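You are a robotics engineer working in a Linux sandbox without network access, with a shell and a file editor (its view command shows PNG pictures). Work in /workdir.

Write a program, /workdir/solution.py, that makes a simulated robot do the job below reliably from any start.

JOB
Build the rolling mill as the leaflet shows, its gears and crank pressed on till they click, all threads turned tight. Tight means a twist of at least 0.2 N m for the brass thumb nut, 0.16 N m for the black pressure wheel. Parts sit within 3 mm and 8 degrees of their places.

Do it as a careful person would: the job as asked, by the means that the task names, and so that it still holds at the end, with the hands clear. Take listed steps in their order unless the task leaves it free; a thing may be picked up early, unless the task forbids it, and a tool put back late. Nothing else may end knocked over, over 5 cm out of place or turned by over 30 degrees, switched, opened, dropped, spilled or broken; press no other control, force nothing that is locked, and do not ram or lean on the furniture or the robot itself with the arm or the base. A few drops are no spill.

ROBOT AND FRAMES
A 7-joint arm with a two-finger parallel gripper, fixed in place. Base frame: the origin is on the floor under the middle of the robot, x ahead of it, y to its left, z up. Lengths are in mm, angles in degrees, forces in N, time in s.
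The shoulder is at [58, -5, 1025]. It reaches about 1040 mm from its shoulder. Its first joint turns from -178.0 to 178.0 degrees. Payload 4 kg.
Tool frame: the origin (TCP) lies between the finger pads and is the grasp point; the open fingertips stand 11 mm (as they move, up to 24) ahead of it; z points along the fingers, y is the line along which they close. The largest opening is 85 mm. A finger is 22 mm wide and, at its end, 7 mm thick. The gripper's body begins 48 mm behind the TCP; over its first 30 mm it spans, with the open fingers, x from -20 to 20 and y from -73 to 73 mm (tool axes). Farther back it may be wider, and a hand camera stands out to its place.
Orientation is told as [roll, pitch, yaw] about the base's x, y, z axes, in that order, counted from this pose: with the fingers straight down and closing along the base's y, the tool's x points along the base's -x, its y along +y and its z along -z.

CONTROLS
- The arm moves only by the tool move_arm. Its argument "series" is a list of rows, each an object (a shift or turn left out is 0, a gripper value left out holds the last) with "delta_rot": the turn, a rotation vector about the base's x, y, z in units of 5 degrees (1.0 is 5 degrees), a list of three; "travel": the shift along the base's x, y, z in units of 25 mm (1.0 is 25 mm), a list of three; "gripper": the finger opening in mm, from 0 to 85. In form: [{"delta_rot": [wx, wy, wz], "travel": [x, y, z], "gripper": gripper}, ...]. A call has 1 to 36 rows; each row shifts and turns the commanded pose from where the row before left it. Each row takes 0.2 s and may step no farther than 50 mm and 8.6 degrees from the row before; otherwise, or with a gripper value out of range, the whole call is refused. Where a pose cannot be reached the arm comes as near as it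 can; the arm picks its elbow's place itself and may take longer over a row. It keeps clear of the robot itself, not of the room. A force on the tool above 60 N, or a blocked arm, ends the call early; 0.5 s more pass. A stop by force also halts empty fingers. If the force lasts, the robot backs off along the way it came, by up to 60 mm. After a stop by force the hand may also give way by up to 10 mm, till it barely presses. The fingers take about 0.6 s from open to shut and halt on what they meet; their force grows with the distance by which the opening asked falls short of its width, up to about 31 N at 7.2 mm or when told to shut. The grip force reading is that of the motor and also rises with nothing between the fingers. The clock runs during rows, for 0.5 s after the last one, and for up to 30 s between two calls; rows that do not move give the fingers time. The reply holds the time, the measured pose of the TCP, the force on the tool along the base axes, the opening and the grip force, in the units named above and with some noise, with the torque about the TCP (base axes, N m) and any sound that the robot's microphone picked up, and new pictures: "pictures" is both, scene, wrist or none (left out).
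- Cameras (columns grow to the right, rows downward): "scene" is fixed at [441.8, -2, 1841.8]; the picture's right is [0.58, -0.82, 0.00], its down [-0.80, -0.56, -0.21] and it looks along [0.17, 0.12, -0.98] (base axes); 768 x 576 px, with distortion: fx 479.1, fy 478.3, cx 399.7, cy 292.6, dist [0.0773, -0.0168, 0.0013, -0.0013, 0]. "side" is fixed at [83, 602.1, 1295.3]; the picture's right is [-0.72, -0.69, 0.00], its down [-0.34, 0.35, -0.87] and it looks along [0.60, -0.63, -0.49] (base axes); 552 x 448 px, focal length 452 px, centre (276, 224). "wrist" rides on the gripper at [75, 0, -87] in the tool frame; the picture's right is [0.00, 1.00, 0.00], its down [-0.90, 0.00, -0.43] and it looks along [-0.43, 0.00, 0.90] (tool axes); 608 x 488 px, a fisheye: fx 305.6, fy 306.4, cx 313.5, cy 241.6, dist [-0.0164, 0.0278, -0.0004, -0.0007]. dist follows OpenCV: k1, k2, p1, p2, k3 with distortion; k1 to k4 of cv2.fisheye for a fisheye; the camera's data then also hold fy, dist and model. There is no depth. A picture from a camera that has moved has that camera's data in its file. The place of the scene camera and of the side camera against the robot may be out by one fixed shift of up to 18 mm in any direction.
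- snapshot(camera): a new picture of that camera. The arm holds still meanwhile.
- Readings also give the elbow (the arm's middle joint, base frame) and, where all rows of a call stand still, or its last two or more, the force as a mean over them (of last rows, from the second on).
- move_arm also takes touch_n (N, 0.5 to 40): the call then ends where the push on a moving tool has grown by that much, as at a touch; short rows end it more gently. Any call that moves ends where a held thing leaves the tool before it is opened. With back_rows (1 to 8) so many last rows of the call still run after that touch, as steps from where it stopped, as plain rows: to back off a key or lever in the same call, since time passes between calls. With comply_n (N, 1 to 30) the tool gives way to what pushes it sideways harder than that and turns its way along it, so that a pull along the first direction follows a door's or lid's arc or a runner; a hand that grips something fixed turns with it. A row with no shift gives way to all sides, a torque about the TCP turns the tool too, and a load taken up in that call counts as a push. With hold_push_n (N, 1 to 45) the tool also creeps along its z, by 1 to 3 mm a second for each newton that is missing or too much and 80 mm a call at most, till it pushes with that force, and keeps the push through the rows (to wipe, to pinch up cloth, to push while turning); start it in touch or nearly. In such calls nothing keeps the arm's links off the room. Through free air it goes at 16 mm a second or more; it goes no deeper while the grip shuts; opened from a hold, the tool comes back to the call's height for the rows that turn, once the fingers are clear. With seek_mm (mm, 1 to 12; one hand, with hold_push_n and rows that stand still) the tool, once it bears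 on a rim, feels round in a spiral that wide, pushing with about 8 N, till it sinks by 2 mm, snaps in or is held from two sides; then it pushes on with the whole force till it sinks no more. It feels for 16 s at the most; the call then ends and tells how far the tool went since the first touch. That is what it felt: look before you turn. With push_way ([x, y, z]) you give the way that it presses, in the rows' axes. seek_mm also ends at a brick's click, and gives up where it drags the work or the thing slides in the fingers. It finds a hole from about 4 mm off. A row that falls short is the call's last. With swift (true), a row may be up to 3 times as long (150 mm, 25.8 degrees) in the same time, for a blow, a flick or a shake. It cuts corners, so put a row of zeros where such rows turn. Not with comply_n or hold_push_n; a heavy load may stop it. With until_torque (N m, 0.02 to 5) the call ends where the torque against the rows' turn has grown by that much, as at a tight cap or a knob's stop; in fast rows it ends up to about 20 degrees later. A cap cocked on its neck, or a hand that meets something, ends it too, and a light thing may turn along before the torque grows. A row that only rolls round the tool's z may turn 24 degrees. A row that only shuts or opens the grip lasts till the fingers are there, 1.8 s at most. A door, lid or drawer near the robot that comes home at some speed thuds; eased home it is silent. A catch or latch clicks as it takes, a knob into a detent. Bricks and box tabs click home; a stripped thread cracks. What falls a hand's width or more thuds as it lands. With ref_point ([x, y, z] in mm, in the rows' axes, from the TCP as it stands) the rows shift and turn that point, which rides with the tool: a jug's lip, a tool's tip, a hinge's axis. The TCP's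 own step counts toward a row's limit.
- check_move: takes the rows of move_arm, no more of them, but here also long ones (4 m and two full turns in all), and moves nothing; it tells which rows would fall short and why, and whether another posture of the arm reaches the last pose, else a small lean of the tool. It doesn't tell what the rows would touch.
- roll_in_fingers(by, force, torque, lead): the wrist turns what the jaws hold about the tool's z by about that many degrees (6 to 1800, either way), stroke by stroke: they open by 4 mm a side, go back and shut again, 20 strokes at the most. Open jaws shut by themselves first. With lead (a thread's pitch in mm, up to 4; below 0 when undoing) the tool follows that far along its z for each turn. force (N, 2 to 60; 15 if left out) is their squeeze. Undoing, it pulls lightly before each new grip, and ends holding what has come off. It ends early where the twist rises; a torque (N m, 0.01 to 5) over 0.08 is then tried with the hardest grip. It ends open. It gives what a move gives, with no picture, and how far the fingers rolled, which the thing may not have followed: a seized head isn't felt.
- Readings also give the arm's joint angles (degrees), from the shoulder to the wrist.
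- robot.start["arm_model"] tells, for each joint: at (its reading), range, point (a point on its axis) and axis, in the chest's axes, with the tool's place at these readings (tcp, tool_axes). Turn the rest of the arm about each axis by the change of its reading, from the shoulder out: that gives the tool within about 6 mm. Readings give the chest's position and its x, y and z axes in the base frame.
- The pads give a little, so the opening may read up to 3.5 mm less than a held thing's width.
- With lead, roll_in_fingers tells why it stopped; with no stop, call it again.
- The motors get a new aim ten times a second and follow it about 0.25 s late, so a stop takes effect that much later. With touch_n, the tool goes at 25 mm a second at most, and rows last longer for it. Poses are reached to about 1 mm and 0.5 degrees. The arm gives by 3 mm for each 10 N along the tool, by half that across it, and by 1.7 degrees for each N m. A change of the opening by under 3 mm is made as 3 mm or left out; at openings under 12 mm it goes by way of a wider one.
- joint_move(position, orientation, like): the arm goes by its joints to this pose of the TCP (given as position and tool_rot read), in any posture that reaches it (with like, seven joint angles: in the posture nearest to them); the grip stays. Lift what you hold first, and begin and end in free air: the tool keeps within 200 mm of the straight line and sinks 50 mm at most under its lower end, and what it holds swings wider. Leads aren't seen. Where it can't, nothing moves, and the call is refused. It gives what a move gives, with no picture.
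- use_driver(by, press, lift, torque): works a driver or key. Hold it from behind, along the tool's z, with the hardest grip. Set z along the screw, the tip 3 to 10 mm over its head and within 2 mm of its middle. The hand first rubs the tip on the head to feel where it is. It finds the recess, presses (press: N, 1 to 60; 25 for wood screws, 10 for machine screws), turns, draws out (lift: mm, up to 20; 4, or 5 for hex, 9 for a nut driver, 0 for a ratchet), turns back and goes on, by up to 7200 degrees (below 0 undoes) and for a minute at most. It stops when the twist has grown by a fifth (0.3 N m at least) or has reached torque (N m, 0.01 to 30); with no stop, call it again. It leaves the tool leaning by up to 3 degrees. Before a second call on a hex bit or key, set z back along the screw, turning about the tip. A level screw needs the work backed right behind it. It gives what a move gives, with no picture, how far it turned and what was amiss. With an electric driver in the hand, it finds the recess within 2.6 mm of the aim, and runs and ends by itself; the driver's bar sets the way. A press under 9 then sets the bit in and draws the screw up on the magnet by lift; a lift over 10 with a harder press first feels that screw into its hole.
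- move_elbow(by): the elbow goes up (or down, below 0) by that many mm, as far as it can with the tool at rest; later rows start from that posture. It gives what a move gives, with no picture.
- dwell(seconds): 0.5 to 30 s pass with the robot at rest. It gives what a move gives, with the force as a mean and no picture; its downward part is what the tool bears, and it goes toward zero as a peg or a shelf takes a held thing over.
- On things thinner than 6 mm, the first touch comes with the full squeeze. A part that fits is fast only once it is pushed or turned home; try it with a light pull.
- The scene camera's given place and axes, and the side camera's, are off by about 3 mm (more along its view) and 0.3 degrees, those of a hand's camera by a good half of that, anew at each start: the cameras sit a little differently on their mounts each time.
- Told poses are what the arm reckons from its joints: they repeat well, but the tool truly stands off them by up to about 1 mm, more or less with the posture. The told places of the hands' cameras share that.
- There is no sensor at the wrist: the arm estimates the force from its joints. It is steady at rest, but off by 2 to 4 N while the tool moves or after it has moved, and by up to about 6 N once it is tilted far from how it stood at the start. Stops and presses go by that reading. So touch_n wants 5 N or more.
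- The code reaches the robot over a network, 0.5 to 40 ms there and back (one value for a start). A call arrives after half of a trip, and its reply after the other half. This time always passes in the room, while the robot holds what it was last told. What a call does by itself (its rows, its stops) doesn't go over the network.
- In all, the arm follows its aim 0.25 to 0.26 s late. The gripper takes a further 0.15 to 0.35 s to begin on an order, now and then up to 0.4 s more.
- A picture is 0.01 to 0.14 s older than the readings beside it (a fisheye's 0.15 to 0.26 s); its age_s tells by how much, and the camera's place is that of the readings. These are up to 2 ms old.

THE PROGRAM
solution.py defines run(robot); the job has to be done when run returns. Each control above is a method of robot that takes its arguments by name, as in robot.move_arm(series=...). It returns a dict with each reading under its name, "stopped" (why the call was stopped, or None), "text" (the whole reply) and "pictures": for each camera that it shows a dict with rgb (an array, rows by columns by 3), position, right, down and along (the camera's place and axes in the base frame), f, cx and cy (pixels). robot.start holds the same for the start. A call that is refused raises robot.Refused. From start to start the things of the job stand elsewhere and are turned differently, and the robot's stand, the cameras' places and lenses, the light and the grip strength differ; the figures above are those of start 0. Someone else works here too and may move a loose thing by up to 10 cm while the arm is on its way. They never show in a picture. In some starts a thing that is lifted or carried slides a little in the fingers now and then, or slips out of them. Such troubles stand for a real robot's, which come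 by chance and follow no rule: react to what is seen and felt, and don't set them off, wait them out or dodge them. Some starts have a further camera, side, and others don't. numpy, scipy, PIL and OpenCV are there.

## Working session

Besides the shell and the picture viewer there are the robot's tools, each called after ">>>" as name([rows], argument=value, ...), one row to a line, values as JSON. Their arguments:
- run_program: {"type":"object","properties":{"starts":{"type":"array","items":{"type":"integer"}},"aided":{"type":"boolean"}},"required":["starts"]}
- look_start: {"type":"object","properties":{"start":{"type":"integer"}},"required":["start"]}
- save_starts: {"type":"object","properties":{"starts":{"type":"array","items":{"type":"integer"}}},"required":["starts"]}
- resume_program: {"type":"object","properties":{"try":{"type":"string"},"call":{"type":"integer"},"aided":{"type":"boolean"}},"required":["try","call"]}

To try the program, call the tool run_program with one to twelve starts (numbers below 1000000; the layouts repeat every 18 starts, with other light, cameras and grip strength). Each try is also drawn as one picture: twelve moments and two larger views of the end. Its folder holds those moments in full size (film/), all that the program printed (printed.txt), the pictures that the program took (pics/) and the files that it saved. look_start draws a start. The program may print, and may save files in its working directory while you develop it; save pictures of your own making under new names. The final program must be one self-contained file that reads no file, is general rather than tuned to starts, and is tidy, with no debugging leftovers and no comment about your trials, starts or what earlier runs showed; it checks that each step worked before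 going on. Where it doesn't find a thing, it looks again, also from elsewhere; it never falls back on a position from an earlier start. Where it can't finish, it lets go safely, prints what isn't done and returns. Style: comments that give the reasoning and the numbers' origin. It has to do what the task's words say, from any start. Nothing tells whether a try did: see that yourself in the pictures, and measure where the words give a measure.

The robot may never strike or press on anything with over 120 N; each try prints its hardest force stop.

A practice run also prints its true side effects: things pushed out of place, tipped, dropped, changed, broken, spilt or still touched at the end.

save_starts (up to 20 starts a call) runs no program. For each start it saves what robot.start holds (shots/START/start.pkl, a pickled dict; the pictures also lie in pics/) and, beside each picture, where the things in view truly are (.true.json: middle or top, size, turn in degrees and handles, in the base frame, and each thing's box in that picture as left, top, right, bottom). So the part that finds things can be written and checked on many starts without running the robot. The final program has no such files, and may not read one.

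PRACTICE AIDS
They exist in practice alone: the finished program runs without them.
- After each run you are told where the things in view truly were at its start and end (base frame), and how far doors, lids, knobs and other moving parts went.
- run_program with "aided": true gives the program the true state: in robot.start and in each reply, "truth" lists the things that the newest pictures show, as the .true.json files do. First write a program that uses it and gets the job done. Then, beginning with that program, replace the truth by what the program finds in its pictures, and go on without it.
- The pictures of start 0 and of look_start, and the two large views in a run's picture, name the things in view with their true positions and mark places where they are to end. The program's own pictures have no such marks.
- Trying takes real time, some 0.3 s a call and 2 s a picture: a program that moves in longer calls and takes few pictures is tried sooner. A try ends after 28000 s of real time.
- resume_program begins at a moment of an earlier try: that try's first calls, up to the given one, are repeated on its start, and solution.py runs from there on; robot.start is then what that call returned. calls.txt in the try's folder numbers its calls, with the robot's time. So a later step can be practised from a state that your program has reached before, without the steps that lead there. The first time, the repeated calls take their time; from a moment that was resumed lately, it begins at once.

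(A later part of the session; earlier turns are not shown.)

```bash
cd /workdir; sed -n 1,560p dev/final.py
```

```text
"""Builds the rolling mill of the leaflet.

The scene camera finds the frame. The hand's camera then surveys the table, and each part is
recognised by its colour and by laying the edges of a simple solid model on the pictures. For each
step of the leaflet a planner picks a grip that suits both where the part lies and where it goes,
with a change of grip on the table if none does. Parts go in by touch and are checked in a close
picture; push fits have to click, and threads have to reach their torque. A part that has been moved
or has slipped is looked for anew, and its step is begun again.

Lengths are in mm, angles in degrees, forces in N and torques in N m. A pose is a 4 x 4 matrix.
"""
import collections
import copy
import functools
import itertools
import re

import cv2
import numpy as np
from scipy import ndimage
from scipy.spatial import KDTree
from scipy.spatial.transform import Rotation

# ---------------------------------------------------------------- geometry

X, Y, Z = np.eye(3)
inv = np.linalg.inv


def norm(v):
    return np.linalg.norm(v, axis=-1)


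def unit(v):
    v = np.asarray(v, float)
    return v / (np.linalg.norm(v, axis=-1, keepdims=True) + 1e-12)


def best(options):
    """Of pairs of a score and something else, the one with the highest score."""
    return max(options, key=lambda option: option[0], default=(0, None))


def wrap(angle, period=360.0):
    return (angle + period / 2) % period - period / 2


def shift(*v):
    pose = np.eye(4)
    pose[:3, 3] = np.ravel(v)
    return pose


def turn(axis, angle=1.0):
    pose = np.eye(4)
    pose[:3, :3] = cv2.Rodrigues(np.radians(angle) * np.asarray(axis, float))[0]
    return pose


def apply(pose, points):
    return np.asarray(points, float) @ pose[:3, :3].T + pose[:3, 3]


def at(pose, point):
    """The same orientation at another place."""
    pose = pose.copy()
    pose[:3, 3] = point
    return pose


def turn_between(a, b):
    """The rotation vector (base axes) that takes pose a's axes to pose b's."""
    return Rotation.from_matrix(b[:3, :3] @ a[:3, :3].T).as_rotvec(degrees=True)


def heading(v):
    return np.degrees(np.arctan2(v[1], v[0]))


def angle_between(a, b):
    return np.degrees(np.arccos(np.clip(unit(a) @ unit(b), -1, 1)))


def nudge(pose, x):
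    """The pose shifted by x[:3] and turned about its origin by x[3:], in the outer axes."""
    return at(turn(x[3:6]) @ pose, pose[:3, 3] + x[:3])


def between(a, b, part):
    """The pose that lies that part of the way from a to b."""
    return nudge(a, part * np.r_[b[:3, 3] - a[:3, 3], turn_between(a, b)])


def spaced(lo, hi, step):
    """The middles of equal stretches, each about step long, from lo to hi."""
    count = max(1, int(round(abs(hi - lo) / step)))
    return lo + (hi - lo) * (np.arange(count) + 0.5) / count


class Box:
    """An axis-parallel box given by its three ranges; a number h stands for (-h, h)."""

    def __init__(self, *ranges):
        self.lo, self.hi = np.array([sorted(r) if np.ndim(r) else (-r, r) for r in ranges], float).T

    def distance(self, points):
        q = np.abs(points - (self.lo + self.hi) / 2) - (self.hi - self.lo) / 2
        return np.maximum(np.maximum(q[..., 0], q[..., 1]), q[..., 2])

    def edges(self, step):
        """Rows of a point on an edge and the edge's direction there."""
        rows = []
        for i, j, k in ((0, 1, 2), (1, 2, 0), (2, 0, 1)):
            along = spaced(self.lo[i], self.hi[i], step)
            for a, b in itertools.product((self.lo, self.hi), repeat=2):
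                row = np.zeros((len(along), 6))
                row[:, i], row[:, j], row[:, k], row[:, 3 + i] = along, a[j], b[k], 1
                rows.append(row)
        return rows

    def outline(self, eye, step):
        """A box shows no lines but its edges."""
        return []


class Round:
    """A cylinder or cone about a line through centre, along a coordinate axis from lo to hi."""

    def __init__(self, axis, lo, hi, radius, end_radius=None, centre=(0, 0, 0)):
        self.axis, self.centre, self.ends = axis, np.array(centre, float), (lo, hi)
        self.radii = (radius, radius if end_radius is None else end_radius)

    def distance(self, points):
        i = int(np.argmax(self.axis))
        q = points - self.centre
        h, r = q[..., i], np.hypot(q[..., i - 1], q[..., i - 2])
        return np.maximum(np.maximum(self.ends[0] - h, h - self.ends[1]),
                          r - np.interp(h, self.ends, self.radii))

    def edges(self, step):
        rows = []
        a, b = np.roll(self.axis, 1), np.roll(self.axis, 2)
        for h, r in zip(self.ends, self.radii):
            t = spaced(0, 2 * np.pi, min(step / r, 0.5))[:, None]
            out = np.cos(t) * a + np.sin(t) * b
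            rows.append(np.hstack([self.centre + h * self.axis + r * out, np.cross(self.axis, out)]))
        return rows

    def line(self, out, step):
        """The straight line on the mantle that lies in the direction out."""
        h = spaced(*self.ends, step)[:, None]
        way = unit(np.diff(self.ends) * self.axis + np.diff(self.radii) * out)
        points = self.centre + h * self.axis + np.interp(h, self.ends, self.radii) * out
        return np.hstack([points, np.broadcast_to(way, points.shape)])

    def outline(self, eye, step):
        """The two lines along which the eye's rays graze the mantle."""
        q = eye - self.centre
        q = q - (q @ self.axis) * self.axis
        c = min(1.0, np.mean(self.radii) / (norm(q) + 1e-9))
        side = np.sqrt(1 - c * c) * np.cross(self.axis, unit(q))
        return [self.line(c * unit(q) + s * side, step) for s in (-1, 1)]


class Shape:
    """A thing's form: the union of solids less the cuts."""

    def __init__(self, solids, cuts=(), step=1.5):
        self.solids, self.cuts, self.step = list(solids), list(cuts), step
        rows = [e for piece in self.solids + self.cuts for e in piece.edges(step)]
        rows += [cut.line(s * np.roll(cut.axis, 1), step)
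                 for cut in self.cuts if isinstance(cut, Round) for s in (-1, 1)]
        rows = np.vstack(rows)
        # A true edge has neither none, half nor all of a small ring round it in the material.
        a = unit(np.cross(rows[:, 3:], np.eye(3)[np.argmin(np.abs(rows[:, 3:]), 1)]))
        b = np.cross(rows[:, 3:], a)
        filled = sum(self.distance(rows[:, :3] + 0.2 * (np.cos(t) * a + np.sin(t) * b)) < 0
                     for t in spaced(0, 2 * np.pi, np.pi / 4))
        self.edges = rows[filled % 4 != 0]
        self.points = self.edges[:, :3]
        self.hulls = [np.vstack(solid.edges(step))[:, :3] for solid in self.solids]
        self.lo, self.hi = self.points.min(0), self.points.max(0)
        self.middle = (self.lo + self.hi) / 2
        self.radius = norm(self.points - self.middle).max()

    def distance(self, points):
        """Below 0 inside; outside, never more than the true distance."""
        d = np.minimum.reduce([solid.distance(points) for solid in self.solids])
        return np.maximum.reduce([d] + [-cut.distance(points) + 0.01 for cut in self.cuts])

    def core(self):
        """Points well inside the material."""
        points = np.array(list(itertools.product(*[spaced(a, b, 2.5) for a, b in zip(self.lo, self.hi)])))
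        depths = -self.distance(points)
        points = points[depths > min(2, 0.7 * depths.max())]
        return np.random.default_rng(0).permutation(points)[:300]

    def hides(self, points, eye):
        """Which of the points the shape hides from the eye (all in its own axes). Each ray is
        followed in strides of the distance to the shape, up to the camera's housing, 25 mm from the eye."""
        way = unit(eye - points)
        end = np.minimum(norm(eye - points) - 25, norm(points - self.middle) + self.radius)
        gone = np.full(len(points), 0.8)
        hidden = np.zeros(len(points), bool)
        live = np.arange(len(points))
        while len(live):
            d = self.distance(points[live] + gone[live, None] * way[live])
            hidden[live] = d < -0.1
            gone[live] += np.maximum(d, 0.7 + 0.1 * gone[live])
            live = live[~hidden[live] & (gone[live] < end[live])]
        return hidden

    def seen_edges(self, eye):
        rows = np.vstack([self.edges] + [e for s in self.solids for e in s.outline(eye, self.step)])
        rows = rows[self.distance(rows[:, :3]) > -0.1]
        return rows[~self.hides(rows[:, :3], eye)]


def gap(a, pose_a, b, pose_b, enough=30.0):
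    """About the least distance between two shapes, or enough if it is more."""
    least = enough
    for one, other, change in ((a, b, inv(pose_b) @ pose_a), (b, a, inv(pose_a) @ pose_b)):
        points = apply(change, one.points)
        points = points[((points > other.lo - enough) & (points < other.hi + enough)).all(1)]
        if len(points):
            least = min(least, other.distance(points).min())
    return least


# ---------------------------------------------------------------- the hand

def tip_reach(opening):
    """How far the fingertips stand ahead of the TCP. They swing on links 57.5 mm long, which
    gives the stated 11 mm when they are open and 24 mm at the most."""
    return np.sqrt(57.5 ** 2 - (opening / 2 - 5.7) ** 2) - 33


def hand_shape(opening, margin=0.0):
    """The hand at an opening, grown by a margin. To the nearest mm, so that few shapes are needed."""
    return built_hand(round(opening), margin)


@functools.cache
def built_hand(opening, margin):
    """The gripper, wrist and camera in tool axes, from the given sizes and side views."""
    half, tip = opening / 2, tip_reach(opening)
    boxes = []
    for s in (-1, 1):
        boxes += [Box(11, (s * half, s * (half + 7)), (tip - 37.5, tip)),                  # the pad
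                  Box(8, (s * half, s * (half + 12)), (tip - 38, tip - 4)),                # its back
                  Box(13.5, (s * (half + 1), s * (half + 18)), (tip - 45, tip - 31)),      # the links
                  Box(19.5, (s * (half + 1), s * (half + 32)), (tip - 58, tip - 38)),
                  Box(19.5, (0, s * (half / 2 + 52)), (-72, min(tip - 58, -47)))]
    boxes += [Box(20, 73, (-95, -62)), Box(31, 42, (-100, -66)),                           # the body
              Box((62, 100), 15, (-118, -82)),                                             # the camera
              Box((-62, -30), 20, (-125, -85)), Box((30, 85), 46, (-172, -140))]           # housings on the wrist
    for box in boxes:
        box.lo, box.hi = box.lo - margin, box.hi + margin
    hand = Shape(boxes + [Round(Z, -350, -92, 40)], step=5)
    hand.corners = np.array([corner for box in boxes for corner in itertools.product(*zip(box.lo, box.hi))])
    return hand


# The hand with all the space that its fingers pass through as they open or shut.
BUSY_HAND = Shape(hand_shape(85).solids + [Box(11, 50, (-48, tip_reach(40))), Box(11, 28, (-48, tip_reach(11)))],
                  step=5)


# ---------------------------------------------------------------- the kit
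# Sizes are measured in the hand camera's pictures. The mill's axes: x runs along the rollers
# toward the crank, y from the front to the back, z up from the table top.

SIDES = (-1, 1)
SLOT, STUD, PEG = 42.0, 35.0, 45.0      # the slots' x, the studs' y, the table pegs' y
SILL, PEDESTAL, TOP = 33.8, 60.8, 112.0


def frame_shape():
    solids, cuts = [Box(65.5, 61.6, (1, 16.2))], []
    for s in SIDES:
        column = (s * 31.4, s * 52.6)
        solids += [Box(column, 43.6, (16.2, TOP)), Box(23.7, (s * 38.4, s * 51.6), (16.2, PEDESTAL)),
                   Round(Z, TOP, 124.7, 3.05, centre=(s * SLOT, -s * STUD, 0)),
                   Round(Z, TOP, 136.7, 3.7, centre=(s * SLOT, s * STUD, 0))]
        solids += [Round(Z, PEDESTAL, 71.3, 2.3, centre=(t * 12, s * PEG, 0)) for t in SIDES]
        cuts += [Box((s * 33.7, s * 50.3), 15.1, (SILL, TOP)), Box(column, 11.45, (SILL, TOP))]
    return Shape(solids, cuts, step=2)


def block_shape(height, *notches):
    return Shape([Box(7.5, 14.4, (0, height))],
                 [Round(X, -7.5, 7.5, 7.2, centre=(0, 0, z)) for z in notches])


def roller_shape(*more):
    return Shape([Round(X, -29.3, 29.3, 17), Round(X, -54, -29.3, 6.8), Round(X, 29.3, 55, 6.8),
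                  Round(X, 55, 68, 5.2), *more])


def resting_on(pose, shape):
    """The pose raised or lowered so that the shape touches the level z = 0."""
    return shift(0, 0, -apply(pose, shape.points)[:, 2].min()) @ pose


class Kind:
    """A sort of thing: its form and colour, how many the kit has and how it may lie.

    The first of its rests is the way it is laid out, in its wooden stand if it has one; the
    others, turned by the given falls, are how it can come to lie once it has tipped over.
    """

    sharpness = 0.75    # the usual share of matched edges in a near picture

    def __init__(self, name, count, colour, shape, axis=None, half_turn=False, stand=None, falls=()):
        self.name, self.count, self.colour, self.shape = name, count, colour, shape
        self.axis, self.stand = axis, stand
        self.family = {RED: BLACK, STEEL: BLACK, BRASS: BRONZE}.get(colour, colour)     # colours that blend
        self.twins = [np.eye(4)] + [turn(Z, 180)] * half_turn
        self.rests = [shift(0, 0, -stand.lo[2] if stand else 0)] + [resting_on(fall, shape) for fall in falls]

    def turned(self, a, b):
        """The angle between two of its poses, leaving out the turns that make no difference."""
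        if self.axis is None:
            return min(norm(turn_between(a @ twin, b)) for twin in self.twins)
        return min(angle_between((a @ twin)[:3, :3] @ self.axis, b[:3, :3] @ self.axis) for twin in self.twins)

    def yaws(self, rest, step):
        """The turns about the vertical under which it looks different."""
        if self.axis is not None and abs(rest[2, :3] @ self.axis) > 0.99:
            return [0.0]
        return np.arange(0, 180 if len(self.twins) > 1 and abs(rest[2, 2]) > 0.99 else 360, step)


FRAME = frame_shape()
FITTINGS = Shape([solid for solid in FRAME.solids if isinstance(solid, Round)]      # the frame's bare steel
                 + [Round(Z, 16, 21, 6, centre=(s * 55.4, t * 53, 0)) for s in SIDES for t in SIDES])
GREEN, RED, BLACK, STEEL, BRASS, BRONZE, GLARE, WOOD, OTHER = range(9)
AS_IS, ON_FACE, ON_END, OVER = np.eye(4), turn(Y, 90), turn(X, 90), turn(X, 180)
GEAR = Shape([Round(X, -6.1, 6.1, 17.2)], [Round(X, -6.1, 6.1, 5.5)])
POCKET = Shape([Box(26, 20, (-22.2, -17)), Box(11, 15, (-17, -10))], step=4)
CRADLE = Shape([Box(46, 36, (-22, -17))] + [Box((s * 17, s * 27), 20, (-17, -12)) for s in SIDES], step=4)

LOWER = Kind("lower bearing", 2, BRONZE, block_shape(20, 20), None, True, falls=(ON_FACE, ON_END, OVER))
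UPPER = Kind("upper bearing", 2, BRONZE, block_shape(20, 0), None, True, falls=(ON_FACE, ON_END, OVER))
SPACER = Kind("spacer", 2, BLACK, block_shape(35, 0, 35), None, True, falls=(ON_FACE, ON_END))
LONG = Kind("long roller", 1, STEEL, roller_shape(Round(X, 68, 85.5, 3.8)), X, stand=CRADLE, falls=(AS_IS,))
SHORT = Kind("short roller", 1, STEEL, roller_shape(), X, stand=CRADLE, falls=(AS_IS,))
TABLE = Kind("steel table", 2, STEEL, Shape(
    [Box(22, 21.9, (0, 10))], [Round(Z, 0, 10, 3.3, centre=(s * 12, 0, 0)) for s in SIDES]), None, True)
PLATE = Kind("top plate", 1, GREEN, Shape(
    [Box(53, 44, (0, 9)), Round(Z, 9, 18.8, 13), Round(Z, 18.8, 36, 3.2)],
    [Round(Z, 0, 9, 4.1, centre=(s * SLOT, t * STUD, 0)) for s in SIDES for t in (-1, 0, 1)]), None, True)
NUT = Kind("thumb nut", 2, BRASS, Shape([Round(Z, 5, 16, 12.2), Round(Z, 0, 5, 7.3)], [Round(Z, 0, 16, 4)]), Z,
           falls=(ON_FACE, turn(Y, 45), OVER))
WHEEL = Kind("pressure wheel", 2, BLACK, Shape(
    [Round(Z, 0, 12, 3.7), Round(Z, 12, 22.5, 7.6), Round(Z, 22.5, 30, 17.9), Round(Z, 30, 44.4, 12.8)]), Z,
    falls=(turn(Y, 108), turn(Y, 58), OVER))
TEE = Kind("centre gear", 1, STEEL, Shape(
    [Round(Z, 0, 8, 24), Round(Z, 8, 38.7, 8), Round(X, -26, 26, 3.4, centre=(0, 0, 31.6))]), None, True,
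    falls=(turn(X, 118), turn(X, 118) @ turn(Z, 19), turn(X, 118) @ turn(Z, -19), OVER))
BLACK_GEAR = Kind("black gear", 1, BLACK, GEAR, X, True, stand=POCKET, falls=(ON_FACE, AS_IS))
BRASS_GEAR = Kind("brass gear", 1, BRASS, GEAR, X, True, stand=POCKET, falls=(ON_FACE, AS_IS))
CRANK = Kind("crank", 1, RED, Shape(
    [Round(Z, 0, 15, 9.9), Box((0, 46), 6, (0, 4.6)), Round(Z, 4.6, 36, 7.8, centre=(39, 0, 0)),
     Round(Z, 36, 44, 7.8, 5.9, centre=(39, 0, 0))],
    [Round(Z, 0, 15, 4.6)]),
    falls=(turn(X, 90) @ turn(Z, -3), turn(X, -90) @ turn(Z, 3), turn(Y, 215)))
BLOCK = Kind("wooden block", 1, WOOD, Shape(
    [Box(55, 18, (0, 16))], [Round(Z, 3, 16, 4.2, centre=(s * 32, 0, 0)) for s in SIDES]), None, True)
TRAY = Kind("gears' tray", 1, WOOD, Shape([Box(41.6, 19.6, (0, 5.5))] + [
    Box((x + s * 6.7, x + s * 10.9), 14.8, (5.5, 12.4)) for x in (-25, 25) for s in SIDES]), None, True)
PATCH = Kind("patch of colour", 0, OTHER, Shape([Round(Z, -10, 15, 18)]))
# The models have no teeth, so from close by fewer of their edges match.
WHEEL.sharpness = TEE.sharpness = BLACK_GEAR.sharpness = BRASS_GEAR.sharpness = 0.4
PARTS = (LOWER, UPPER, SPACER, LONG, SHORT, TABLE, PLATE, NUT, WHEEL, TEE, BLACK_GEAR, BRASS_GEAR, CRANK)


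class Thing:
    def __init__(self, kind, pose):
        self.kind, self.shape, self.pose = kind, kind.shape, pose
        self.loose = True           # not yet built in
        self.examined = False       # seen close by from several sides, as it now lies

    @property
    def middle(self):
        return apply(self.pose, self.shape.middle)

    def is_at(self, pose, slack, play=np.zeros(3)):
        """Whether it is within slack mm of a pose, or of the straight way from there along play."""
        off = (self.pose - pose)[:3, 3]
        off = off - np.clip(off @ unit(play), 0, norm(play)) * unit(play)
        return norm(off) < slack and self.kind.turned(self.pose, pose) < 7


# ---------------------------------------------------------------- pictures

class View:
    """One picture with its camera. For the hand's camera also the tool's pose and opening."""

    def __init__(self, picture, tool=None, opening=None):
        self.rgb = np.ascontiguousarray(picture["rgb"])
        self.f = np.array([picture["f"], picture.get("fy", picture["f"])])
        self.centre = np.array([picture["cx"], picture["cy"]])
        self.dist = np.array(picture.get("dist", np.zeros(5)), float)
        self.fisheye = picture.get("model") == "fisheye"
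        self.told = shift(picture["position"])
        axes = np.array([picture["right"], picture["down"], picture["along"]]).T
        self.told[:3, :3] = Rotation.from_matrix(axes).as_matrix()
        self.pose, self.tool, self.opening = self.told, tool, opening
        # The root evens out light and shade, so that edges count alike in both.
        soft = cv2.GaussianBlur(self.rgb.astype(np.float32), (0, 0), 0.7)
        self.image = np.sqrt((soft + 6) / np.percentile(soft, 70)).astype(np.float32)

    @property
    def eye(self):
        return self.pose[:3, 3]

    def edge_maps(self):
        """For eight directions, how clearly an edge runs across each within a pixel (0 to 1)."""
        gx, gy = (cv2.Sobel(self.image, cv2.CV_32F, *order) / 8 for order in ((1, 0), (0, 1)))
        slope = np.array([norm(gx * np.cos(t) + gy * np.sin(t)) for t in np.arange(8) * np.pi / 8])
        clear = np.clip((slope - np.roll(slope, 4, 0) - 0.012) / 0.04, 0, 1).astype(np.float32)
        return np.array([cv2.GaussianBlur(cv2.dilate(m, np.ones((3, 3))), (0, 0), 0.7) for m in clear])

    def lens(self, q):
        """The pixels of points given in the camera's axes (OpenCV's two lens models)."""
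        x, y, z, k = q[..., 0], q[..., 1], q[..., 2], self.dist
        if self.fisheye:
            r = np.hypot(x, y) + 1e-9
            t = np.arctan2(r, z)
            t2 = t * t
            gain = t * (1 + t2 * (k[0] + t2 * (k[1] + t2 * (k[2] + t2 * k[3])))) / r
            u, v = x * gain, y * gain
        else:
            x, y = x / np.maximum(z, 1), y / np.maximum(z, 1)
            r2 = np.minimum(x * x + y * y, 1.5)
            gain = 1 + r2 * (k[0] + r2 * (k[1] + r2 * k[4]))
            u = x * gain + 2 * k[2] * x * y + k[3] * (r2 + 2 * x * x)
            v = y * gain + 2 * k[3] * x * y + k[2] * (r2 + 2 * y * y)
        return np.stack([u, v], -1) * self.f + self.centre

    def project(self, points):
        return self.lens(apply(inv(self.pose), points))

    def rays(self, pixels):
        matrix = np.array([[self.f[0], 0, self.centre[0]], [0, self.f[1], self.centre[1]], [0, 0, 1]])
        undo = cv2.fisheye.undistortPoints if self.fisheye else cv2.undistortPoints
        flat = undo(np.array(pixels, float).reshape(-1, 1, 2), matrix, self.dist)[:, 0]
        rays = unit(np.c_[flat, np.ones(len(flat))] @ self.pose[:3, :3].T)
        return rays.reshape(np.shape(pixels)[:-1] + (3,))

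    def on_level(self, pixels, z):
        rays = self.rays(pixels)
        return self.eye + rays * (z - self.eye[2]) / rays[..., 2:]

    def within(self, pixels, border=4):
        size = np.array(self.rgb.shape[1::-1])
        inside = ((pixels > border) & (pixels < size - 1 - border)).all(-1)
        # The fisheye's corners are black.
        return inside & (norm((pixels - self.centre) / self.f) < 1.1) if self.fisheye else inside

    def cover(self, shape, pose):
        """The mask of the pixels that a shape covers, its cuts included."""
        mask = np.zeros(self.rgb.shape[:2], np.uint8)
        for hull in shape.hulls:
            q = apply(inv(self.pose) @ pose, hull)
            q = q[q[:, 2] > 20]
            if len(q) > 2:
                corners = cv2.convexHull(np.round(self.lens(q) * 8).astype(np.int32))
                cv2.fillConvexPoly(mask, corners, 1, shift=3)
        return mask > 0

    def open_pixels(self):
        """The mask of the pixels that show the room rather than the hand or the lens's rim."""
        mask = self.within(np.indices(self.rgb.shape[:2])[::-1].transpose(1, 2, 0))
        return mask if self.tool is None else mask & ~self.cover(hand_shape(self.opening, 1.0), self.tool)

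    def marked(self, mask, points):
        """A mask's values where the points appear."""
        pixels = np.clip(np.round(self.project(points)).astype(int), 0, np.array(mask.shape[::-1]) - 1)
        return mask[pixels[..., 1], pixels[..., 0]]


def grow(mask, by):
    return cv2.dilate(mask.astype(np.uint8), np.ones((2 * by + 1, 2 * by + 1))) > 0


def sample(image, pixels):
    """The image's values at pixels of any array shape."""
    flat = np.asarray(pixels, np.float32).reshape(-1, 2)
    # OpenCV takes maps of under 32768 a side.
    grid = np.resize(flat, (len(flat) // 1024 + 1, 1024, 2))
    values = cv2.remap(image, grid, None, cv2.INTER_LINEAR, borderMode=cv2.BORDER_REPLICATE)
    return values.reshape((-1,) + image.shape[2:])[:len(flat)].reshape(pixels.shape[:-1] + image.shape[2:])


def visible_edges(view, shape, pose, others=()):
    """The edge rows (own axes) of a shape that neither it, the hand nor the others hide."""
    return in_sight(view, shape, pose, shape.seen_edges(apply(inv(pose), view.eye)), others)


def in_sight(view, shape, pose, rows, others):
    """Those of a shape's points that are in the picture and behind neither the hand nor the others."""
    rows = rows[view.within(view.project(apply(pose, rows[:, :3])))]
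    if view.tool is not None and not view.marked(view.open_pixels, apply(pose, rows[:, :3])).all():
        others = [(hand_shape(view.opening, 1.0), view.tool), *others]
    middle = apply(pose, shape.middle)
    for other, place in others:
        aside = norm(np.cross(apply(place, other.middle) - middle, unit(view.eye - middle)))
        if aside < shape.radius + other.radius:
            back = inv(place)
            rows = rows[~other.hides(apply(back @ pose, rows[:, :3]), apply(back, view.eye))]
    return rows


def edge_pixels(view, rows, local):
    """Pixels and pixel normals of edge rows, given the shape's pose in the camera's axes."""
    pixels = view.lens(apply(local, rows[:, :3]))
    way = unit(view.lens(apply(local, rows[:, :3] + 0.2 * rows[:, 3:])) - pixels)
    return pixels, way[:, ::-1] * [1, -1]


def nearest_edges(view, pixels, normals, reach):
    """How far along each normal the picture's edge lies (px), and how clear it is (0 to 1)."""
    steps = np.arange(-reach - 1.5, reach + 1.6, 0.5)
    line = pixels[:, None] + steps[:, None] * normals[:, None]
    side = (normals[:, ::-1] * [1, -1])[:, None]
    left, mid, right = (sample(view.image, line + s * side) for s in (-1, 0, 1))
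    profile = (left + mid + right) / 3
    # An edge that crosses the line aslant belongs to something else.
    slope = norm(profile[:, 2:] - profile[:, :-2])
    clear = slope - 0.5 * norm(left - right)[:, 1:-1]
    a, b, c = slope[:, :-2], slope[:, 1:-1], slope[:, 2:]
    # Wood grain and sensor noise stay under a slope of 0.015; a part's edges have 0.03 and more.
    strength = np.clip(clear[:, 1:-1] - 0.012, 0, None) * ((b >= a) & (b > c))
    peak = np.argmax(np.sqrt(strength) * np.exp(-(steps[2:-2] / reach) ** 2), 1)
    pick = np.arange(len(peak)), peak
    # A parabola through the peak and its neighbours places it between the samples.
    offset = steps[2:-2][peak] + 0.25 * (a - c)[pick] / np.minimum((a - 2 * b + c)[pick], -1e-6)
    return np.clip(offset, -reach - 1, reach + 1), np.minimum(strength[pick] / 0.03, 1)


def fit_edges(terms, spread, reaches):
    """The parameters that lay model edges on the pictures' edges, and the share that then match.

    Each term is (view, edge rows, function from the parameters to the pose in the camera's axes).
    spread tells how far each parameter is expected to be from 0; one with 0 stays fixed.
    reaches tells within how many pixels each round of the fit looks for the edges.
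    """
    spread = np.asarray(spread, float)
    free = np.flatnonzero(spread)
    x = np.zeros(len(spread))
    terms = [term for term in terms if len(term[1]) >= 8]
    if not terms:
        return x, 0.0
    for reach in reaches:
        slopes, misses, weights = [], [], []
```

```bash
cd /workdir; a=$(grep -n 'finding things' dev/final.py | cut -d: -f1); sed -n 561,${a}p dev/final.py
```

```text
        for view, rows, local in terms:
            pixels, normals = edge_pixels(view, rows, local(x))
            miss, weight = nearest_edges(view, pixels, normals, reach)
            moved = [view.lens(apply(local(x + 0.01 * e), rows[:, :3])) for e in np.eye(len(x))[free]]
            slopes.append(((np.reshape(moved, (-1,) + pixels.shape) - pixels) * normals).sum(2).T / 0.01)
            misses.append(miss)
            weights.append(weight)
        slope, miss, weight = np.vstack(slopes), np.hstack(misses), np.hstack(weights)
        step, prior = np.zeros(len(free)), 1 / spread[free] ** 2
        # Least squares in which edges that disagree with the rest, such as shadows, lose their weight.
        for _ in range(5):
            w = weight / (1 + ((miss - slope @ step) / (0.35 * reach)) ** 2)
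            step = np.linalg.solve(slope.T @ (w[:, None] * slope) + np.diag(prior),
                                   slope.T @ (w * miss) - prior * x[free])
        x[free] += step
    return x, float(np.mean(weight * (np.abs(miss - slope @ step) < 1)))


def fit_pose(views, shape, pose, spread, others=(), reaches=(4, 3, 2, 1.5, 1.5)):
    """A shape's pose refined in the views (spread as for nudge), and the share of matched edges."""
    terms = [(view, visible_edges(view, shape, pose, others),
              lambda x, back=inv(view.pose): back @ nudge(pose, x)) for view in views]
    x, score = fit_edges(terms, spread, reaches)
    return nudge(pose, x), score


def search(view, shape, poses, reach, mask=None):
    """Each pose slid level by up to reach mm to where its edges in the mask match best, best first."""
    found = []
    for pose in poses:
        rows = shape.seen_edges(apply(inv(pose), view.eye))
        rows = rows[view.marked(view.open_pixels if mask is None else mask, apply(pose, rows[:, :3]))]
        if len(rows) < 25:
            continue
        pixels, normals = edge_pixels(view, rows[::len(rows) // 200 + 1], inv(view.pose) @ pose)
        middle = apply(pose, shape.middle)
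        most = int(reach * view.f[0] / norm(middle - view.eye)) + 1
        steps = np.arange(-most, most + 1, most // 14 + 1)
        way = np.round(np.arctan2(normals[:, 1], normals[:, 0]) * 8 / np.pi).astype(int) % 8
        column, row = np.round(pixels).astype(int).T[..., None, None]
        _, height, width = view.edge_maps.shape
        match = view.edge_maps[way[:, None, None], np.clip(row + steps[:, None], 0, height - 1),
                               np.clip(column + steps, 0, width - 1)].mean(0)
        slid = steps[list(np.unravel_index(match.argmax(), match.shape))][::-1]
        found.append((match.max(), shift(view.on_level(view.project(middle) + slid, middle[2]) - middle) @ pose))
    return [pose for _, pose in sorted(found, key=lambda entry: -entry[0])]


# ---------------------------------------------------------------- the arm

FINGERS_DOWN = np.diag([-1.0, 1.0, -1.0, 1.0])


class Trouble(Exception):
    """A step did not go as it should."""


def lean_to(way):
    """The least turn that takes straight down to the given direction."""
    return turn(unit(np.cross(-Z, way)), angle_between(-Z, way))


class Arm:
    """The robot's controls in terms of poses, with a model of what the arm can reach."""

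    def __init__(self, robot):
        self.robot = robot
        start, model = robot.start, robot.start["arm_model"]
        joints = np.array(model["point"])
        self.shoulder = np.array(start["chest position"]) + [joints[0][0], joints[0][1], joints[1][2]]
        self.upper, self.fore = norm(joints[3] - joints[1]), norm(joints[5] - joints[3])
        self.hand = norm(model["tcp"] - joints[5])
        self.sounds = []
        self.read(start)
        self.mount = inv(self.pose) @ View(start["pictures"]["wrist"]).told     # the camera in tool axes
        self.aim, self.readings = self.pose.copy(), 1

    def read(self, reply):
        self.reply, self.opening = reply, reply["opening"]
        self.pose = shift(reply["position"])
        self.pose[:3, :3] = Rotation.from_euler("xyz", reply["tool_rot"], degrees=True).as_matrix()
        self.pose = self.pose @ FINGERS_DOWN
        self.force = np.array(reply.get("mean force", reply["wrist_force"]), float)
        self.sounds += re.findall("snap|click|thud|crack", reply["text"])
        return reply

    def call(self, control, **arguments):
        try:
            return self.read(control(**arguments))
        except self.robot.Refused as refusal:
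            raise Trouble(f"a move was refused: {refusal}") from refusal

    @property
    def place(self):
        return self.pose[:3, 3]

    def empty(self):
        """Whether the fingers have lost what they held; no part is gripped at under 12 mm."""
        return self.opening < 5 or "left the tool" in self.reply["text"]

    def clicked(self):
        return "snap" in self.sounds or "click" in self.sounds

    def posture(self, poses):
        """With the elbow up: the wrist's distance from the shoulder, its bend and its roll."""
        x, y, z, place = np.moveaxis(poses[..., :3, :], -1, 0)
        line = place - self.hand * z - self.shoulder
        span, side = norm(line), unit(np.cross(Z, line))
        cosine = np.clip((self.upper ** 2 + span ** 2 - self.fore ** 2) / (2 * self.upper * span), -1, 1)[..., None]
        fore = unit(line - self.upper * unit(cosine * line + np.sqrt(1 - cosine ** 2) * np.cross(line, side)))
        # Where the fingers point above the forearm's line, the wrist bends the other way.
        way = np.sign((np.cross(fore, z) * side).sum(-1))
        bend = way * np.degrees(np.arccos(np.clip((fore * z).sum(-1), -1, 1)))
        return span, bend, np.degrees(np.arctan2((fore * y).sum(-1), (fore * x).sum(-1)))

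    def strain(self, poses):
        """0 for a comfortable pose, rising toward the joints' ends, infinite beyond them.

        Past 130 degrees of roll the arm swings its elbow out sideways, and a wrist that is
        nearly straight has to spin fast, so both are avoided.
        """
        span, bend, roll = self.posture(poses)
        slack = self.upper + self.fore - span
        strain = sum(np.maximum(0, excess) for excess in (
            (25 - slack) / 10, (bend - 100) / 10, (abs(roll) - 115) / 8, (330 - span) / 30))
        return np.where((slack < 4) | (span < 270) | (bend < 12) | (bend > 113) | (abs(roll) > 140), np.inf, strain)

    def facing(self, point):
        return heading(np.asarray(point)[:2] - self.shoulder[:2])

    def stance(self, point, lean=0.0, spin=0.0):
        """A tool pose: the fingers lean away from the robot; at spin 0 the camera is beyond them."""
        return (shift(point) @ turn(Z, self.facing(point)) @ turn(Y, -lean)
                @ turn(Z, 180 + spin) @ FINGERS_DOWN)

    def sweep(self, a, b, via=()):
        """Poses a row apart from a to b, by way of some places. The more the fingers' lean changes,
        the more upright they pass, and the wrist rolls evenly, so that it keeps off its stop."""
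        corners = np.array([a[:3, 3], *via, b[:3, 3]])
        lengths = np.r_[0, np.cumsum(norm(np.diff(corners, axis=0)))]
        rolls, za, zb = self.posture(np.array([a, b]))[2], a[:3, 2], b[:3, 2]
        poses = [a]
        for part in np.linspace(0, 1, 200)[1:-1]:
            place = [np.interp(part * lengths[-1], lengths, column) for column in corners.T]
            way = (1 - part) * za + part * zb - 2 * part * (1 - part) * norm(za - zb) * Z
            pose = self.within_reach(shift(place) @ lean_to(way) @ FINGERS_DOWN, 10)
            pose = pose @ turn(Z, self.posture(pose)[2] - np.interp(part, (0, 1), rolls))
            if norm((pose - poses[-1])[:3, 3]) > 40 or norm(turn_between(poses[-1], pose)) > 7:
                poses.append(pose)
        return poses[1:] + [b]

    def move(self, *poses, grip=None, pace=45.0, rest=0, picture=False, **options):
        """Goes through the poses in straight lines, pace mm a row, then rests for so many rows.
        Returns why it stopped, or None. A row may turn by 8.6 degrees, and a call may have 36."""
        rows, last = [], self.aim
        for pose in poses or [self.aim]:
            way, rot = pose[:3, 3] - last[:3, 3], turn_between(last, pose)
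            if pose is not (poses or [pose])[-1] and norm(way) + norm(rot) < 0.5:
                continue
            count = int(max(norm(way) / pace, norm(rot) / 8.4)) + 1
            rows += [{"travel": (way / count / 25).tolist(), "delta_rot": (rot / count / 5).tolist()}
                     for _ in range(count)]
            last = pose
        rows += [{"travel": [0, 0, 0]} for _ in range(rest)]
        if grip is not None:
            rows[0]["gripper"] = float(np.clip(grip, 0, 85))
        moved = norm(last[:3, 3] - self.aim[:3, 3]) > 1.5
        while rows:
            series, rows = rows[:36], rows[36:]
            shown = {"pictures": "wrist"} if picture and not rows else {}
            reply = self.call(self.robot.move_arm, series=series, **shown, **options)
            stopped = reply["stopped"] or ("out of reach" if "out of reach" in reply["text"] else None)
            if stopped or "hold_push_n" in options:
                self.lose_aim()
                return stopped
        # The tool lands about 0.3 mm off the commanded pose, which is not told: a running mean
        # of the readings since the last stop finds it.
        self.aim = last.copy()
        if moved and rest and not options:
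            self.readings += 1
            self.aim = between(self.aim, self.pose, 1 / min(self.readings, 6))
        return None

    def lose_aim(self):
        """After a stop, the commanded pose is the measured one."""
        self.aim, self.readings = self.pose.copy(), 0

    def go(self, *poses, **options):
        """A move through free air."""
        stopped = self.move(*poses, **options)
        if stopped:
            raise Trouble(f"a move ended early: {stopped}")

    def feel(self, pose):
        """Goes toward a pose till the tool touches something, and returns by how much it fell short.
        The force estimate jumps as the arm sets off, so a touch only counts when it repeats."""
        way, short = unit(pose[:3, 3] - self.place), np.inf
        while True:
            stopped = self.move(pose, touch_n=7, rest=2)
            before, short = short, (pose[:3, 3] - self.place) @ way
            if not stopped or "left the tool" in stopped or not 2 < short < before - 1.5:
                return short
            self.move(shift(-4 * way) @ self.aim)

    def look(self, *poses, **options):
        """Moves and takes a picture with the hand's camera. The rest outlasts the arm's lag and the
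        picture's age, 0.26 s each."""
        self.go(*poses, rest=3, picture=True, **options)
        view = View(self.reply["pictures"]["wrist"], self.pose, self.opening)
        view.pose = self.pose @ self.mount
        return view

    def within_reach(self, pose, margin=4):
        """The pose with the fingers leaned outward or inward as far as it takes to keep the arm
        margin mm short of its full stretch, and the wrist margin degrees off its stop and off straight."""
        axis, options = unit(np.cross(pose[:3, 3] - self.shoulder, Z)), []
        for lean in sorted(range(-60, 61), key=abs):
            leaning = nudge(pose, np.r_[0, 0, 0, lean * axis])
            span, bend, _ = self.posture(leaning)
            options.append((min(self.upper + self.fore - span, 117 - bend, bend - 8), leaning))
            if options[-1][0] >= margin:
                break
        return best(options)[1]

    def roll(self, by, **options):
        """Turns what is between the fingers. Returns how far they rolled and why they stopped."""
        reply = self.call(self.robot.roll_in_fingers, by=by, **options)
        self.lose_aim()
        return reply.get("fingers rolled", 0), reply["stopped"] or ""

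    def rise_and_untwist(self, height):
        """Goes straight up or down to a height and turns the wrist back toward mid-range."""
        raised = self.within_reach(at(self.aim, [*self.aim[:2, 3], height]))
        roll = 0.8 * self.reply["joint angles"][6]
        self.move(*[raised @ turn(Z, roll * part) for part in np.linspace(0, 1, 5)])

    def contorted(self, twist=70):
        """Whether the wrist is bent backward or the upper arm is twisted by more than so much."""
        angles = self.reply["joint angles"]
        return angles[5] < 0 or abs(angles[2]) > twist

    def unwind(self, point):
        """Takes up the posture that the model assumes, elbow up and wrist mid-range, at a point."""
        self.rise_and_untwist(point[2])
        pose = self.stance(point)
        self.move(*self.sweep(self.aim, pose))
        # A move by the joints swings wide, so it is only begun high up.
        if self.contorted(25) and self.place[2] > point[2] - 30:
            angles = Rotation.from_matrix((pose @ FINGERS_DOWN)[:3, :3]).as_euler("xyz", degrees=True)
            self.call(self.robot.joint_move, position=pose[:3, 3].tolist(), orientation=angles.tolist(),
                      like=[float(self.facing(point)), 15, 0, 85, 0, 80, 0])
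            self.lose_aim()


# ---------------------------------------------------------------- finding things
```

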